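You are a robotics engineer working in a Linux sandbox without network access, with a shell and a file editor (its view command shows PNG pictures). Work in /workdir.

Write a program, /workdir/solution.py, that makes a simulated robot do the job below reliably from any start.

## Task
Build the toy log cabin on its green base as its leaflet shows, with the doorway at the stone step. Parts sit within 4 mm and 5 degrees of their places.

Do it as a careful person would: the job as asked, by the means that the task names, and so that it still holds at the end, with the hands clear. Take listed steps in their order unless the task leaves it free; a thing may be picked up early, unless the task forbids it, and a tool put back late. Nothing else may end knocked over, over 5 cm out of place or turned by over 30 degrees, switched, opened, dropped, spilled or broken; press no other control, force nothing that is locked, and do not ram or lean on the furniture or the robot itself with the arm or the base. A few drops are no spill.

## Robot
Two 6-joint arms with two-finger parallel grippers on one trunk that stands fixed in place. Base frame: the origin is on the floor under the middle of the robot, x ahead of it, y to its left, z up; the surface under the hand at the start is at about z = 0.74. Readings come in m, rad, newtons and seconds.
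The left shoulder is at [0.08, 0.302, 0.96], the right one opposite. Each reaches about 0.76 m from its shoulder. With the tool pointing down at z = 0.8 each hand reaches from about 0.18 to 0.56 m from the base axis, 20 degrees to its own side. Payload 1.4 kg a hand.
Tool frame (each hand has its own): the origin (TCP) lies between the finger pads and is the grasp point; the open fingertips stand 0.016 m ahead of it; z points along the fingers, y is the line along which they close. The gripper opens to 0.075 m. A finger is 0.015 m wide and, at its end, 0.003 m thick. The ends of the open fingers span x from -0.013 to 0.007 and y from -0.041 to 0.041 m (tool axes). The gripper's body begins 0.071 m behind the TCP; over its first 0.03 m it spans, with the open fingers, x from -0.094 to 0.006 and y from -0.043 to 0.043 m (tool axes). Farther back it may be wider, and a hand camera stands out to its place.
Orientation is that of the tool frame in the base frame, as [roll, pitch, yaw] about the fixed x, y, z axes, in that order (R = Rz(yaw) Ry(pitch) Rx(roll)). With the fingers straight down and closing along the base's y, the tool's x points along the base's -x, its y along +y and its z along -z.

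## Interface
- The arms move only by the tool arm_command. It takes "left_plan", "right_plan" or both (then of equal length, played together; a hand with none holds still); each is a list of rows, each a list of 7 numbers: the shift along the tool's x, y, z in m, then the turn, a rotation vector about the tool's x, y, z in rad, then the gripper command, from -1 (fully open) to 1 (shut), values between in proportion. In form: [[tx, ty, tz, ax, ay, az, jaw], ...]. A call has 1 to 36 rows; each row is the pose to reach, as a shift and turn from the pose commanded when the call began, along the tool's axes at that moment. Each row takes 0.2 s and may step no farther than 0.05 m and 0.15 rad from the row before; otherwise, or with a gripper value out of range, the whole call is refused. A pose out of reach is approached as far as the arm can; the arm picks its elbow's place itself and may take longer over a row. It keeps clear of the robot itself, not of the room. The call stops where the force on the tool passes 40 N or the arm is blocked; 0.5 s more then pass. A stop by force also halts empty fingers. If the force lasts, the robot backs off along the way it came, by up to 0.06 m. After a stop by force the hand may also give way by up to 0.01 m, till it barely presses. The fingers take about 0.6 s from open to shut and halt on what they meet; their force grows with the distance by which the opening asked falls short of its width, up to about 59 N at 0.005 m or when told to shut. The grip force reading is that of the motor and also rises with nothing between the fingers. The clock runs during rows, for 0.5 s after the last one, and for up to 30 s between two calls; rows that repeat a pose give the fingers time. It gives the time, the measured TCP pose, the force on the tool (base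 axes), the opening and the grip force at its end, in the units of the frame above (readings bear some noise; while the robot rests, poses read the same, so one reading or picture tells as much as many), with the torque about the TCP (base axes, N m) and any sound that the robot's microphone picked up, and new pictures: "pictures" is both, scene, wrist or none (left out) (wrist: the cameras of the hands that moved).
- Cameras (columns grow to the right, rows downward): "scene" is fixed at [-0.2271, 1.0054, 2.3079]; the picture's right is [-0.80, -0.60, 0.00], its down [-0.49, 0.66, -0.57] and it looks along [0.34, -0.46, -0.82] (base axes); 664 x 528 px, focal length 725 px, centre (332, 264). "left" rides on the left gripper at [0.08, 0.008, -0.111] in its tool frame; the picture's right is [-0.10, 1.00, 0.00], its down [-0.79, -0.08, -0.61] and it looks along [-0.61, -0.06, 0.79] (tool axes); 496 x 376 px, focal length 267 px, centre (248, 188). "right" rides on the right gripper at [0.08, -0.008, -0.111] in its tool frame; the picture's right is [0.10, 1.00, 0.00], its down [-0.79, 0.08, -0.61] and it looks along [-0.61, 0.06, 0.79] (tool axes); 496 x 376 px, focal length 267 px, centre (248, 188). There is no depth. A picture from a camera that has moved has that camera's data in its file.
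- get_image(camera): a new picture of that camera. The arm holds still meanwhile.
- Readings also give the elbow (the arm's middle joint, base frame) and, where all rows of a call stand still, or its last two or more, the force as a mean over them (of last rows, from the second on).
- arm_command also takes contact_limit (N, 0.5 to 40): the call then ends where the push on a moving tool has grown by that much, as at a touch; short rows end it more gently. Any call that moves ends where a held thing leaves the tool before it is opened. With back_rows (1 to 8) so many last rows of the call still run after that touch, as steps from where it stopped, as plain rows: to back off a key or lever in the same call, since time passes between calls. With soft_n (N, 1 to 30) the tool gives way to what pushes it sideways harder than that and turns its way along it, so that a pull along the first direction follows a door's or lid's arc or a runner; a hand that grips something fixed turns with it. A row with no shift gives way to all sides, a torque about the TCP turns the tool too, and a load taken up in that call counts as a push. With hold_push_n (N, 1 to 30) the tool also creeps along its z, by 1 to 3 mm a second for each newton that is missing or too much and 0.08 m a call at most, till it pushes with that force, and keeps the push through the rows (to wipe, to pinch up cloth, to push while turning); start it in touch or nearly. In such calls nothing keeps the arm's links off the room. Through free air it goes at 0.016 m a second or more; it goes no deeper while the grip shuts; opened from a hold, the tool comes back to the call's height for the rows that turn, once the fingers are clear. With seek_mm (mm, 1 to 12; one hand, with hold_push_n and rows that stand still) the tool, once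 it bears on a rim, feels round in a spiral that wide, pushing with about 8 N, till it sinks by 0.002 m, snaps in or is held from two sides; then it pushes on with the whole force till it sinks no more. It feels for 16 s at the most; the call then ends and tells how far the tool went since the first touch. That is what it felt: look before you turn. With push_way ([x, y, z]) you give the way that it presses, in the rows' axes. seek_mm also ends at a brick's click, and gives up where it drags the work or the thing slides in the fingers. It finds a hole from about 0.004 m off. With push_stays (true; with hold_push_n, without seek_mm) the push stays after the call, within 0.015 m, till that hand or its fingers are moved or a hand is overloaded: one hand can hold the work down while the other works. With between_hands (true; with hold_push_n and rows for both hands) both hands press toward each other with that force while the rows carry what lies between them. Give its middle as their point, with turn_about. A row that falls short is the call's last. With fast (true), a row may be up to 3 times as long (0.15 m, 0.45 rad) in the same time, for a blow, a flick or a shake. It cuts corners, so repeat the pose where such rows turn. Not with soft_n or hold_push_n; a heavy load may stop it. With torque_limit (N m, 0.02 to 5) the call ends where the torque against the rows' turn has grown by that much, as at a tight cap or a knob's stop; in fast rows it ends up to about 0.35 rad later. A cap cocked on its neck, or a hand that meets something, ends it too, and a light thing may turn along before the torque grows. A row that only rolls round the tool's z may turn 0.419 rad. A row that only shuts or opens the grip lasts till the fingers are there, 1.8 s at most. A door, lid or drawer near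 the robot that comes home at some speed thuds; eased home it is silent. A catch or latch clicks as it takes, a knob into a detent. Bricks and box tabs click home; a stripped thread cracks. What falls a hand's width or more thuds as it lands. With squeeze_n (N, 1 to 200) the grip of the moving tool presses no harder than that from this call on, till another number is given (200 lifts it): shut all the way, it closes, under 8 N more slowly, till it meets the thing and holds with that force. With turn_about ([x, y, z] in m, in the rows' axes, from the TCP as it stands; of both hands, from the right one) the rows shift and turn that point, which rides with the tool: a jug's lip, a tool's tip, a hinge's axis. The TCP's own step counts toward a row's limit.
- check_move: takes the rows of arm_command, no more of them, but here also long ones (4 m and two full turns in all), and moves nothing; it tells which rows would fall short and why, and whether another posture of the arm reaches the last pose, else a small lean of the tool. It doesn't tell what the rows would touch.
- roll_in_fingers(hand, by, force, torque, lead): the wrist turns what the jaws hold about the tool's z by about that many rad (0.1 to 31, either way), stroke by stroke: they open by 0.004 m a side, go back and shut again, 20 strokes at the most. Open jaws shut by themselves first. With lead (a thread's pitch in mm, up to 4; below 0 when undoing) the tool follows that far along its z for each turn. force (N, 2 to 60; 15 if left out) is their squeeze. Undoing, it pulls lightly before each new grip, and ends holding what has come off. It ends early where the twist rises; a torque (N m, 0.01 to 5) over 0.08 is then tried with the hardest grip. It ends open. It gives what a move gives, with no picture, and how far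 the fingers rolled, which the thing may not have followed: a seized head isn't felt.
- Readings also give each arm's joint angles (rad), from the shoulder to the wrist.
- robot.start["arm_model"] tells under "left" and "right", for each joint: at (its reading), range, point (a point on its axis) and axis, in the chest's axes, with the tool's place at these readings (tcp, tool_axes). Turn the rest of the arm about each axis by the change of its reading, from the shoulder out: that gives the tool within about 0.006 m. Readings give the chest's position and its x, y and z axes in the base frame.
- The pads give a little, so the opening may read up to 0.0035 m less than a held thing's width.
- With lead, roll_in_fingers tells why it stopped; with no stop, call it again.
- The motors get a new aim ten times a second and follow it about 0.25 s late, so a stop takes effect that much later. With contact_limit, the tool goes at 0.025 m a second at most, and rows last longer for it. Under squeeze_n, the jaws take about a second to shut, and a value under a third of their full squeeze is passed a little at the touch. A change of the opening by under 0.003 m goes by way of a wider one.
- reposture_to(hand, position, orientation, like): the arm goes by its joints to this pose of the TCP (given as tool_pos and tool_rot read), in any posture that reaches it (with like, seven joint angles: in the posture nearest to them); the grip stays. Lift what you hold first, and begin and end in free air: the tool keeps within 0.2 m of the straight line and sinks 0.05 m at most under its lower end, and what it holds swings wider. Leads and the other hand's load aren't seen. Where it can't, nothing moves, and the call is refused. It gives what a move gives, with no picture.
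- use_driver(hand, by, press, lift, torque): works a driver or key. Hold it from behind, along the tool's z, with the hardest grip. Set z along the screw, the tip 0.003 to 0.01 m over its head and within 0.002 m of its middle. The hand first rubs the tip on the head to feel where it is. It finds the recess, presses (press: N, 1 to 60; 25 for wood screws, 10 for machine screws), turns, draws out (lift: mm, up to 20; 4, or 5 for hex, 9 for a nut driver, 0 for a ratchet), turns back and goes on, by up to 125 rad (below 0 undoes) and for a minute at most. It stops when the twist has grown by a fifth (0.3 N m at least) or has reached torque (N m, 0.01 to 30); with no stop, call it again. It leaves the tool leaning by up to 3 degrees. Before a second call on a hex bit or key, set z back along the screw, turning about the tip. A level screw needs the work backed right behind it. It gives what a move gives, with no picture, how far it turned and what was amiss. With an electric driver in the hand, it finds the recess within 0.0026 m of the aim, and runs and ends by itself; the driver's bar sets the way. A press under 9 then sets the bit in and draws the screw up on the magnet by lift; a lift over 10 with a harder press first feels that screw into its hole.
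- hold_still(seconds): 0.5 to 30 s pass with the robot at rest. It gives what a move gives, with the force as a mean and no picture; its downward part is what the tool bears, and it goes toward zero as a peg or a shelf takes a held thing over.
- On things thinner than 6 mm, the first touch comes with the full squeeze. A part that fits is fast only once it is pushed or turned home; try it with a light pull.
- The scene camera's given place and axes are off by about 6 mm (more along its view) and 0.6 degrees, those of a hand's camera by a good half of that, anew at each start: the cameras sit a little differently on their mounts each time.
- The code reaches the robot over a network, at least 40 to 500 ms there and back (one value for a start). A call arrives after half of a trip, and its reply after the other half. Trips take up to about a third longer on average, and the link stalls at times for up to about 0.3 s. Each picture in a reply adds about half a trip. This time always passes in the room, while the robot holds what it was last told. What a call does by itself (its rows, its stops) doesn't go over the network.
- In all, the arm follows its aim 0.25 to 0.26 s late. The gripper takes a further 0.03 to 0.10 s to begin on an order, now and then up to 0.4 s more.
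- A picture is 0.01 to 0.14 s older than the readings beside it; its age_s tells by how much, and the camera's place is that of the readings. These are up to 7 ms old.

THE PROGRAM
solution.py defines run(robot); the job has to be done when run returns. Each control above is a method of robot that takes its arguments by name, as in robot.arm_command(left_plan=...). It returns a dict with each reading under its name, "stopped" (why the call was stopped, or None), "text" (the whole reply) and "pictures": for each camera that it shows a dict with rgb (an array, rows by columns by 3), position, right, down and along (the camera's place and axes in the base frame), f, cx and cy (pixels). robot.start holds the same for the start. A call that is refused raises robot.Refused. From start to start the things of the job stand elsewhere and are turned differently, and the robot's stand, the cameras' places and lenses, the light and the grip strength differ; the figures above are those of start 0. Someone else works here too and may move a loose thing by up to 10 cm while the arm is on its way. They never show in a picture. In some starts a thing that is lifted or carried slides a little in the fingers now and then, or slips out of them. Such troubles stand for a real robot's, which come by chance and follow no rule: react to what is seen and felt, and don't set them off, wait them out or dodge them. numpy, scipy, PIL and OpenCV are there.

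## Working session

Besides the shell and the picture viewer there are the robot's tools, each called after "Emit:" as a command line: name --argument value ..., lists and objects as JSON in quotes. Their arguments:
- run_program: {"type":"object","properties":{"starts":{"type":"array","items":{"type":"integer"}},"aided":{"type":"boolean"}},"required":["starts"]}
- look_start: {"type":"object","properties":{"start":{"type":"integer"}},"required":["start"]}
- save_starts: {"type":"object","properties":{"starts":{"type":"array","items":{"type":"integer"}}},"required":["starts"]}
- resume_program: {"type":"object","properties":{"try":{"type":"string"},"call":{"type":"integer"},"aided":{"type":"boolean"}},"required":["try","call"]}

Start 0 reads:
clock: 0.0
left_tool_pos: [0.2926, 0.3331, 1.0084]
left_tool_rot: [3.126, 0.011, 3.119]
left_contact_force: [-0.7, -0.2, -0.6]
left_moment: [-0.02, 0.01, -0.01]
left_width: 0.0749
left_grasp_force: 0.0
left_joint angles: [-0.106, 0.017, 0.0, 1.695, 1.417, 1.585, -0.131]
left_elbow: [0.0834, 0.3021, 1.2242]
right_tool_pos: [0.2693, -0.0201, 0.9641]
right_tool_rot: [3.117, -0.002, -3.122]
right_contact_force: [-0.3, -1.4, -0.1]
right_moment: [-0.01, -0.03, 0.02]
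right_width: 0.0751
right_grasp_force: 0.1
right_joint angles: [0.829, 0.396, 0.0, 1.412, 1.318, 1.552, 0.81]
right_elbow: [0.146, -0.2102, 1.2045]
chest position: [-0.0, -0.0, 0.96]
chest axes: [[1.0, 0.0004, 0.0], [-0.0004, 1.0, 0.0], [0.0, 0.0, 1.0]]
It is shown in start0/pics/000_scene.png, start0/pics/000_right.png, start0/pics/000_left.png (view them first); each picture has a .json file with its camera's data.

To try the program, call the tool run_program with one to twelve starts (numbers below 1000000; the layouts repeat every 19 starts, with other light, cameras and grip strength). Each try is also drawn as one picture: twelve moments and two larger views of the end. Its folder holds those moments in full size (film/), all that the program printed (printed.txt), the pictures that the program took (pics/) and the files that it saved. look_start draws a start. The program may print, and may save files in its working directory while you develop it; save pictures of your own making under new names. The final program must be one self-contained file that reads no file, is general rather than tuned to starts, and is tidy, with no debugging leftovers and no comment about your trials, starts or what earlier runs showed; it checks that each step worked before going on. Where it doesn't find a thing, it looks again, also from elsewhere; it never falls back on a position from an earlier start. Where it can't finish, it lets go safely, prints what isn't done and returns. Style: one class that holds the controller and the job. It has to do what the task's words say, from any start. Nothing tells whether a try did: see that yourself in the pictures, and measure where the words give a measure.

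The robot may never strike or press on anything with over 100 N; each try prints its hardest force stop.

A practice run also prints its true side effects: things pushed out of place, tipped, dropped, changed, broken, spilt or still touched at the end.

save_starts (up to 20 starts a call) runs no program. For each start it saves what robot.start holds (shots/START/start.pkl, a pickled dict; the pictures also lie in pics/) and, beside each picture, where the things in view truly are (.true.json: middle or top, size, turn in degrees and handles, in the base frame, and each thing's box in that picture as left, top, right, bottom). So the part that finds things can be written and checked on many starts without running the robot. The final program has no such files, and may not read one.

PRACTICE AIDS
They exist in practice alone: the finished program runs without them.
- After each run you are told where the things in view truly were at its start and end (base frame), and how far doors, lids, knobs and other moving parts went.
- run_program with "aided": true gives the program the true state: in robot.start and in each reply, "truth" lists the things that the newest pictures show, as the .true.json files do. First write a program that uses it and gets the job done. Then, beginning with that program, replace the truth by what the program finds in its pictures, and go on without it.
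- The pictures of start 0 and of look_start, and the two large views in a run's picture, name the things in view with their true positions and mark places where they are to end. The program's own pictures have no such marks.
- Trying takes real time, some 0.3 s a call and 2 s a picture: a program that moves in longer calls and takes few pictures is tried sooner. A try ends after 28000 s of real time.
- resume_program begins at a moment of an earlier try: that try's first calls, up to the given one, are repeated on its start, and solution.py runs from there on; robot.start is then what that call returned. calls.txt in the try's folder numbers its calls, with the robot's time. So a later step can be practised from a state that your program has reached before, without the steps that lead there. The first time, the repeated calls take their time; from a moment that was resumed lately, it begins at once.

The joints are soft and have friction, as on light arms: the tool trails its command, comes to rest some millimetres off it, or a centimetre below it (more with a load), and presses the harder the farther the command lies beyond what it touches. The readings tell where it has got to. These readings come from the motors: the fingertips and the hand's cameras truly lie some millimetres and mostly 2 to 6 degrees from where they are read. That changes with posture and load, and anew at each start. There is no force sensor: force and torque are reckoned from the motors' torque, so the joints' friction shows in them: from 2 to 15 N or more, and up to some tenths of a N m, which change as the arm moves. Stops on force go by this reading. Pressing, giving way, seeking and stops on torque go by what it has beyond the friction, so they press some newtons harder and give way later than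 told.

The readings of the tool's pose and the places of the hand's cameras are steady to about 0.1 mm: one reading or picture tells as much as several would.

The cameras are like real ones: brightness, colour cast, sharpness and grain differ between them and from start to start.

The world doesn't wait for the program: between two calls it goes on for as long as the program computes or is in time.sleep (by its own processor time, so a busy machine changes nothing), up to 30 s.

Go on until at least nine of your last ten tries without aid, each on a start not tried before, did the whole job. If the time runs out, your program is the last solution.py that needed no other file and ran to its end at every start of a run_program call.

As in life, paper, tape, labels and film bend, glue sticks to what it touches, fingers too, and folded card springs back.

```bash
cd /workdir; ls -laR . | head -50; cat start0/pics/*.json; nproc; free -g; python3 -c "import numpy, scipy, cv2, PIL, sys; print(sys.version, numpy.__version__, scipy.__version__, cv2.__version__)"; pip list 2>/dev/null
```

```text
.:
total 16
drwxr-xr-x  4 agent agent 4096 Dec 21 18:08 .
drwxr-xr-x 22 root  root  4096 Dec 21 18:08 ..
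drwxr-xr-x  2 agent agent 4096 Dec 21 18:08 pics
drwxr-xr-x  3 agent agent 4096 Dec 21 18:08 start0

./pics:
total 8
drwxr-xr-x 2 agent agent 4096 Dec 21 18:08 .
drwxr-xr-x 4 agent agent 4096 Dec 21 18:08 ..

./start0:
total 12
drwxr-xr-x 3 agent agent 4096 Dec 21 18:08 .
drwxr-xr-x 4 agent agent 4096 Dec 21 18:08 ..
drwxr-xr-x 2 agent agent 4096 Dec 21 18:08 pics

./start0/pics:
total 988
drwxr-xr-x 2 agent agent   4096 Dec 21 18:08 .
drwxr-xr-x 3 agent agent   4096 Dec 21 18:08 ..
-rw-r--r-- 1 agent agent    198 Jan  1  1970 000_left.json
-rw-r--r-- 1 agent agent 243506 Jan  1  1970 000_left.png
-rw-r--r-- 1 agent agent    198 Jan  1  1970 000_right.json
-rw-r--r-- 1 agent agent 256143 Jan  1  1970 000_right.png
-rw-r--r-- 1 agent agent    200 Jan  1  1970 000_scene.json
-rw-r--r-- 1 agent agent 486780 Jan  1  1970 000_scene.png
{"position": [0.2118, 0.3406, 1.118], "right": [0.1182, 0.9929, 0.0142], "down": [0.7787, -0.1015, 0.6191], "along": [0.6162, -0.0621, -0.7851], "f": 267.3, "cx": 248.0, "cy": 188.0, "age_s": 0.099}{"position": [0.1888, -0.0322, 1.0747], "right": [-0.1179, 0.9928, 0.0218], "down": [0.787, 0.0801, 0.6118], "along": [0.6056, 0.0893, -0.7907], "f": 267.3, "cx": 248.0, "cy": 188.0, "age_s": 0.106}{"position": [-0.2271, 1.0054, 2.3079], "right": [-0.8036, -0.5952, 0.0], "down": [-0.4887, 0.6598, -0.5708], "along": [0.3398, -0.4587, -0.8211], "f": 725.3, "cx": 332.0, "cy": 264.0, "age_s": 0.089}2
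               total        used        free      shared  buff/cache   available
Mem:               3           0           3           0           0           3
Swap:              0           0           0
3.13.15 (main, Aug  5 2026, 12:25:43) [GCC 15.3.0] 2.3.5 1.16.1 4.12.0
```

View /workdir/start0/pics/000_scene.png

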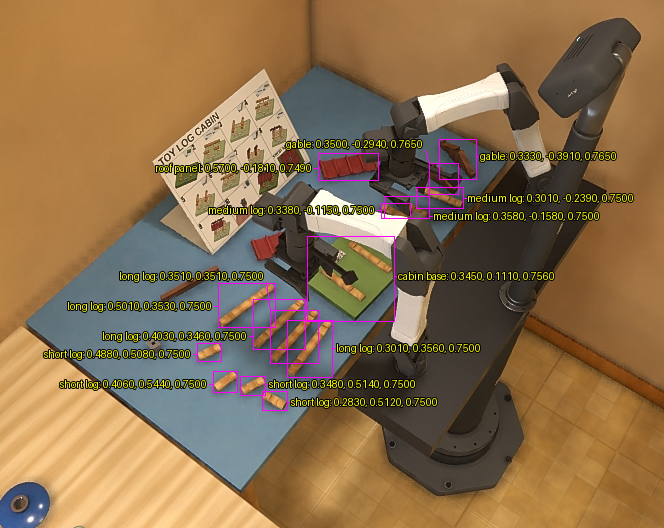

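View /workdir/start0/pics/000_right.png

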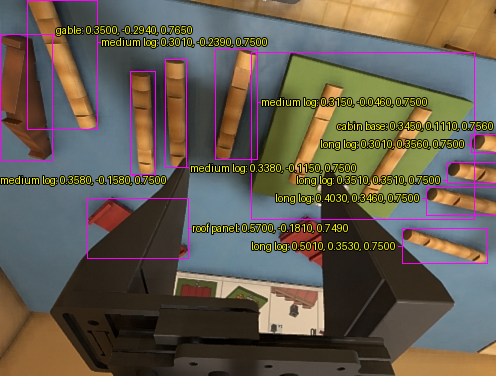

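View /workdir/start0/pics/000_left.png

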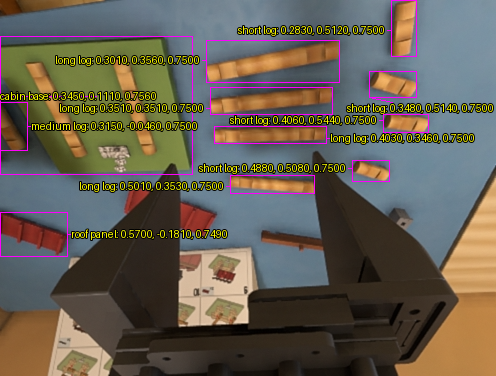

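Emit:
save_starts --starts '[0,1,2,3,4,5,6,7,8,9,10,11,12,13,14,15,16,17,18]'

```text
shots/0: start.pkl, pics/000_scene.true.json, pics/000_right.true.json, pics/000_left.true.json
shots/1: start.pkl, pics/000_scene.true.json, pics/000_right.true.json, pics/000_left.true.json
shots/2: start.pkl, pics/000_scene.true.json, pics/000_right.true.json, pics/000_left.true.json
shots/3: start.pkl, pics/000_scene.true.json, pics/000_right.true.json, pics/000_left.true.json
shots/4: start.pkl, pics/000_scene.true.json, pics/000_right.true.json, pics/000_left.true.json
shots/5: start.pkl, pics/000_scene.true.json, pics/000_right.true.json, pics/000_left.true.json
shots/6: start.pkl, pics/000_scene.true.json, pics/000_right.true.json, pics/000_left.true.json
shots/7: start.pkl, pics/000_scene.true.json, pics/000_right.true.json, pics/000_left.true.json
shots/8: start.pkl, pics/000_scene.true.json, pics/000_right.true.json, pics/000_left.true.json
shots/9: start.pkl, pics/000_scene.true.json, pics/000_right.true.json, pics/000_left.true.json
shots/10: start.pkl, pics/000_scene.true.json, pics/000_right.true.json, pics/000_left.true.json
shots/11: start.pkl, pics/000_scene.true.json, pics/000_right.true.json, pics/000_left.true.json
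shots/12: start.pkl, pics/000_scene.true.json, pics/000_right.true.json, pics/000_left.true.json
shots/13: start.pkl, pics/000_scene.true.json, pics/000_right.true.json, pics/000_left.true.json
shots/14: start.pkl, pics/000_scene.true.json, pics/000_right.true.json, pics/000_left.true.json
shots/15: start.pkl, pics/000_scene.true.json, pics/000_right.true.json, pics/000_left.true.json
shots/16: start.pkl, pics/000_scene.true.json, pics/000_right.true.json, pics/000_left.true.json
shots/17: start.pkl, pics/000_scene.true.json, pics/000_right.true.json, pics/000_left.true.json
shots/18: start.pkl, pics/000_scene.true.json, pics/000_right.true.json, pics/000_left.true.json
```

```bash
cd /workdir; ls -R shots/0; cat shots/0/pics/000_scene.true.json; echo; cat shots/0/pics/000_left.true.json; echo; python3 -c "
import pickle
s=pickle.load(open('shots/0/start.pkl','rb'))
for k,v in s.items():
    if k=='pictures':
        for c,p in v.items(): print(c,{a:(b if a!='rgb' else (b.shape,b.dtype)) for a,b in p.items()})
    else: print(k,repr(v))
"
```

```text
shots/0:
pics
start.pkl

shots/0/pics:
000_left.json
000_left.png
000_left.true.json
000_right.json
000_right.png
000_right.true.json
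000_scene.json
000_scene.png
000_scene.true.json
{"time_s": 0.0, "things": [{"name": "cabin base", "centre": [0.345, 0.111, 0.756], "size": [0.22, 0.19, 0.032], "yaw": 86.0, "tilt": 0, "foot_top_z": [0.74, 0.772], "box": [307, 236, 394, 321]}, {"name": "short log", "centre": [0.348, 0.514, 0.75], "size": [0.054, 0.021, 0.019], "yaw": -112.0, "tilt": 0, "foot_top_z": [0.74, 0.759], "box": [240, 376, 265, 395]}, {"name": "short log", "centre": [0.283, 0.512, 0.75], "size": [0.054, 0.021, 0.019], "yaw": -173.0, "tilt": 0, "foot_top_z": [0.74, 0.759], "box": [262, 391, 287, 410]}, {"name": "long log", "centre": [0.301, 0.356, 0.75], "size": [0.164, 0.021, 0.019], "yaw": -87.0, "tilt": 0, "foot_top_z": [0.74, 0.759], "box": [287, 320, 332, 377]}, {"name": "medium log", "centre": [0.315, -0.046, 0.75], "size": [0.134, 0.021, 0.019], "yaw": -6.0, "tilt": 0, "foot_top_z": [0.74, 0.759]}, {"name": "medium log", "centre": [0.338, -0.115, 0.75], "size": [0.134, 0.021, 0.019], "yaw": 2.0, "tilt": 0, "foot_top_z": [0.74, 0.759], "box": [381, 203, 410, 218]}, {"name": "short log", "centre": [0.406, 0.544, 0.75], "size": [0.054, 0.021, 0.019], "yaw": -103.0, "tilt": 0, "foot_top_z": [0.74, 0.759], "box": [213, 371, 237, 392]}, {"name": "short log", "centre": [0.488, 0.508, 0.75], "size": [0.054, 0.021, 0.019], "yaw": -114.0, "tilt": 0, "foot_top_z": [0.74, 0.759], "box": [197, 343, 221, 361]}, {"name": "long log", "centre": [0.351, 0.351, 0.75], "size": [0.164, 0.021, 0.019], "yaw": -91.0, "tilt": 0, "foot_top_z": [0.74, 0.759], "box": [270, 310, 318, 363]}, {"name": "medium log", "centre": [0.358, -0.158, 0.75], "size": [0.134, 0.021, 0.019], "yaw": -1.0, "tilt": 0, "foot_top_z": [0.74, 0.759], "box": [384, 196, 429, 218]}, {"name": "medium log", "centre": [0.301, -0.239, 0.75], "size":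 [0.134, 0.021, 0.019], "yaw": 9.0, "tilt": 0, "foot_top_z": [0.74, 0.759], "box": [416, 187, 463, 208]}, {"name": "long log", "centre": [0.403, 0.346, 0.75], "size": [0.164, 0.021, 0.019], "yaw": -95.0, "tilt": 0, "foot_top_z": [0.74, 0.759], "box": [253, 299, 305, 349]}, {"name": "long log", "centre": [0.501, 0.353, 0.75], "size": [0.164, 0.021, 0.019], "yaw": -102.0, "tilt": 0, "foot_top_z": [0.74, 0.759], "box": [218, 283, 275, 327]}, {"name": "gable", "centre": [0.35, -0.294, 0.765], "size": [0.018, 0.152, 0.05], "yaw": -98.0, "tilt": 0, "foot_top_z": [0.74, 0.79], "box": [429, 163, 458, 194]}, {"name": "roof panel", "centre": [0.57, -0.181, 0.749], "size": [0.164, 0.067, 0.019], "yaw": -129.0, "tilt": 0, "foot_top_z": [0.74, 0.759], "box": [318, 153, 378, 180]}, {"name": "gable", "centre": [0.333, -0.391, 0.765], "size": [0.018, 0.152, 0.05], "yaw": 68.0, "tilt": 0, "foot_top_z": [0.74, 0.79], "box": [439, 139, 476, 179]}]}
{"time_s": 0.0, "things": [{"name": "cabin base", "centre": [0.345, 0.111, 0.756], "size": [0.22, 0.19, 0.032], "yaw": 86.0, "tilt": 0, "foot_top_z": [0.74, 0.772], "box": [0, 36, 192, 174]}, {"name": "short log", "centre": [0.348, 0.514, 0.75], "size": [0.054, 0.021, 0.019], "yaw": -112.0, "tilt": 0, "foot_top_z": [0.74, 0.759], "box": [369, 71, 416, 97]}, {"name": "short log", "centre": [0.283, 0.512, 0.75], "size": [0.054, 0.021, 0.019], "yaw": -173.0, "tilt": 0, "foot_top_z": [0.74, 0.759], "box": [391, 0, 416, 56]}, {"name": "long log", "centre": [0.301, 0.356, 0.75], "size": [0.164, 0.021, 0.019], "yaw": -87.0, "tilt": 0, "foot_top_z": [0.74, 0.759], "box": [206, 40, 339, 82]}, {"name": "medium log", "centre": [0.315, -0.046, 0.75], "size": [0.134, 0.021, 0.019], "yaw": -6.0, "tilt": 0, "foot_top_z": [0.74, 0.759], "box": [0, 102, 27, 150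]}, {"name": "medium log", "centre": [0.338, -0.115, 0.75], "size": [0.134, 0.021, 0.019], "yaw": 2.0, "tilt": 0, "foot_top_z": [0.74, 0.759]}, {"name": "short log", "centre": [0.406, 0.544, 0.75], "size": [0.054, 0.021, 0.019], "yaw": -103.0, "tilt": 0, "foot_top_z": [0.74, 0.759], "box": [383, 114, 428, 132]}, {"name": "short log", "centre": [0.488, 0.508, 0.75], "size": [0.054, 0.021, 0.019], "yaw": -114.0, "tilt": 0, "foot_top_z": [0.74, 0.759], "box": [352, 160, 389, 181]}, {"name": "long log", "centre": [0.351, 0.351, 0.75], "size": [0.164, 0.021, 0.019], "yaw": -91.0, "tilt": 0, "foot_top_z": [0.74, 0.759], "box": [210, 87, 332, 114]}, {"name": "medium log", "centre": [0.358, -0.158, 0.75], "size": [0.134, 0.021, 0.019], "yaw": -1.0, "tilt": 0, "foot_top_z": [0.74, 0.759]}, {"name": "medium log", "centre": [0.301, -0.239, 0.75], "size": [0.134, 0.021, 0.019], "yaw": 9.0, "tilt": 0, "foot_top_z": [0.74, 0.759]}, {"name": "long log", "centre": [0.403, 0.346, 0.75], "size": [0.164, 0.021, 0.019], "yaw": -95.0, "tilt": 0, "foot_top_z": [0.74, 0.759], "box": [214, 126, 326, 143]}, {"name": "long log", "centre": [0.501, 0.353, 0.75], "size": [0.164, 0.021, 0.019], "yaw": -102.0, "tilt": 0, "foot_top_z": [0.74, 0.759], "box": [230, 175, 314, 193]}, {"name": "gable", "centre": [0.35, -0.294, 0.765], "size": [0.018, 0.152, 0.05], "yaw": -98.0, "tilt": 0, "foot_top_z": [0.74, 0.79]}, {"name": "roof panel", "centre": [0.57, -0.181, 0.749], "size": [0.164, 0.067, 0.019], "yaw": -129.0, "tilt": 0, "foot_top_z": [0.74, 0.759], "box": [0, 212, 67, 256]}, {"name": "gable", "centre": [0.333, -0.391, 0.765], "size": [0.018, 0.152, 0.05], "yaw": 68.0, "tilt": 0, "foot_top_z": [0.74, 0.79]}]}
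stopped None
text 'clock: 0.0\nleft_tool_pos: [0.2926, 0.3331, 1.0084]\nleft_tool_rot: [3.126, 0.011, 3.119]\nleft_contact_force: [-0.7, -0.2, -0.6]\nleft_moment: [-0.02, 0.01, -0.01]\nleft_width: 0.0749\nleft_grasp_force: 0.0\nleft_joint angles: [-0.106, 0.017, 0.0, 1.695, 1.417, 1.585, -0.131]\nleft_elbow: [0.0834, 0.3021, 1.2242]\nright_tool_pos: [0.2693, -0.0201, 0.9641]\nright_tool_rot: [3.117, -0.002, -3.122]\nright_contact_force: [-0.3, -1.4, -0.1]\nright_moment: [-0.01, -0.03, 0.02]\nright_width: 0.0751\nright_grasp_force: 0.1\nright_joint angles: [0.829, 0.396, 0.0, 1.412, 1.318, 1.552, 0.81]\nright_elbow: [0.146, -0.2102, 1.2045]\nchest position: [-0.0, -0.0, 0.96]\nchest axes: [[1.0, 0.0004, 0.0], [-0.0004, 1.0, 0.0], [0.0, 0.0, 1.0]]'
clock 0.0
left_tool_pos [0.2926, 0.3331, 1.0084]
left_tool_rot [3.126, 0.011, 3.119]
left_contact_force [-0.7, -0.2, -0.6]
left_moment [-0.02, 0.01, -0.01]
left_width 0.0749
left_grasp_force 0.0
left_joint angles [-0.106, 0.017, 0.0, 1.695, 1.417, 1.585, -0.131]
left_elbow [0.0834, 0.3021, 1.2242]
right_tool_pos [0.2693, -0.0201, 0.9641]
right_tool_rot [3.117, -0.002, -3.122]
right_contact_force [-0.3, -1.4, -0.1]
right_moment [-0.01, -0.03, 0.02]
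right_width 0.0751
right_grasp_force 0.1
right_joint angles [0.829, 0.396, 0.0, 1.412, 1.318, 1.552, 0.81]
right_elbow [0.146, -0.2102, 1.2045]
chest position [-0.0, -0.0, 0.96]
chest axes [[1.0, 0.0004, 0.0], [-0.0004, 1.0, 0.0], [0.0, 0.0, 1.0]]
scene {'position': array([-0.2271,  1.0054,  2.3079]), 'right': array([-0.8036, -0.5952,  0.    ]), 'down': array([-0.4887,  0.6598, -0.5708]), 'along': array([ 0.3398, -0.4587, -0.8211]), 'f': 725.3, 'cx': 332.0, 'cy': 264.0, 'age_s': 0.089, 'rgb': ((528, 664, 3), dtype('uint8'))}
right {'position': array([ 0.1888, -0.0322,  1.0747]), 'right': array([-0.1179,  0.9928,  0.0218]), 'down': array([0.787 , 0.0801, 0.6118]), 'along': array([ 0.6056,  0.0893, -0.7907]), 'f': 267.3, 'cx': 248.0, 'cy': 188.0, 'age_s': 0.106, 'rgb': ((376, 496, 3), dtype('uint8'))}
left {'position': array([0.2118, 0.3406, 1.118 ]), 'right': array([0.1182, 0.9929, 0.0142]), 'down': array([ 0.7787, -0.1015,  0.6191]), 'along': array([ 0.6162, -0.0621, -0.7851]), 'f': 267.3, 'cx': 248.0, 'cy': 188.0, 'age_s': 0.099, 'rgb': ((376, 496, 3), dtype('uint8'))}
arm_model {'left': {'at': [-0.10664, 0.01693, 0.0, 1.69437, 1.41808, 1.58528, -0.13038], 'range': [[-2.58309, 3.01942], [-1.53589, 2.05949], [0.0, 0.0], [0.03491, 3.05433], [-1.53589, 1.53589], [0.03491, 3.10669], [-2.05949, 2.05949]], 'point': [[0.06, 0.3, -0.0409], [0.0799, 0.3021, 0.0], [0.0799, 0.3021, 0.0], [0.0843, 0.3026, 0.264], [0.3339, 0.3293, 0.2891], [0.3741, 0.3336, 0.2155], [0.3352, 0.33, 0.1798]], 'axis': [[0.0, 0.0, -1.0], [-0.1065, 0.9943, 0.0], [0.0, 0.0, 0.0], [-0.1065, 0.9943, 0.0], [-0.1065, 0.9943, 0.0], [0.9942, 0.1065, 0.0122], [-0.0106, -0.0156, 0.9998]], 'slides': [False, False, False, False, False, False, False], 'tcp': [0.2926, 0.3331, 0.0483], 'tool_axes': [[-0.9997, 0.0236, -0.0103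], [0.0234, 0.9996, 0.0159], [0.0106, 0.0156, -0.9998]]}, 'right': {'at': [0.82816, 0.39671, 0.0, 1.4111, 1.3179, 1.5523, 0.81018], 'range': [[-2.58309, 3.01942], [-1.53589, 2.05949], [0.0, 0.0], [0.03491, 3.05433], [-1.53589, 1.53589], [0.03491, 3.10669], [-2.05949, 2.05949]], 'point': [[0.06, -0.3, -0.0409], [0.0735, -0.2852, 0.0], [0.0735, -0.2852, 0.0], [0.1425, -0.2101, 0.2435], [0.313, -0.0243, 0.2443], [0.3406, 0.0057, 0.1709], [0.3138, -0.0226, 0.135]], 'axis': [[0.0, 0.0, 1.0], [-0.7367, 0.6762, 0.0], [0.0, 0.0, 0.0], [-0.7367, 0.6762, 0.0], [-0.7367, 0.6762, 0.0], [-0.6761, -0.7366, -0.0159], [-0.0028, 0.0242, -0.9997]], 'slides': [False, False, False, False, False, False, False], 'tcp': [0.2694, -0.0202, 0.0041], 'tool_axes': [[-0.9998, -0.0182, 0.0024], [-0.0181, 0.9995, 0.0242], [-0.0028, 0.0242, -0.9997]]}}
```

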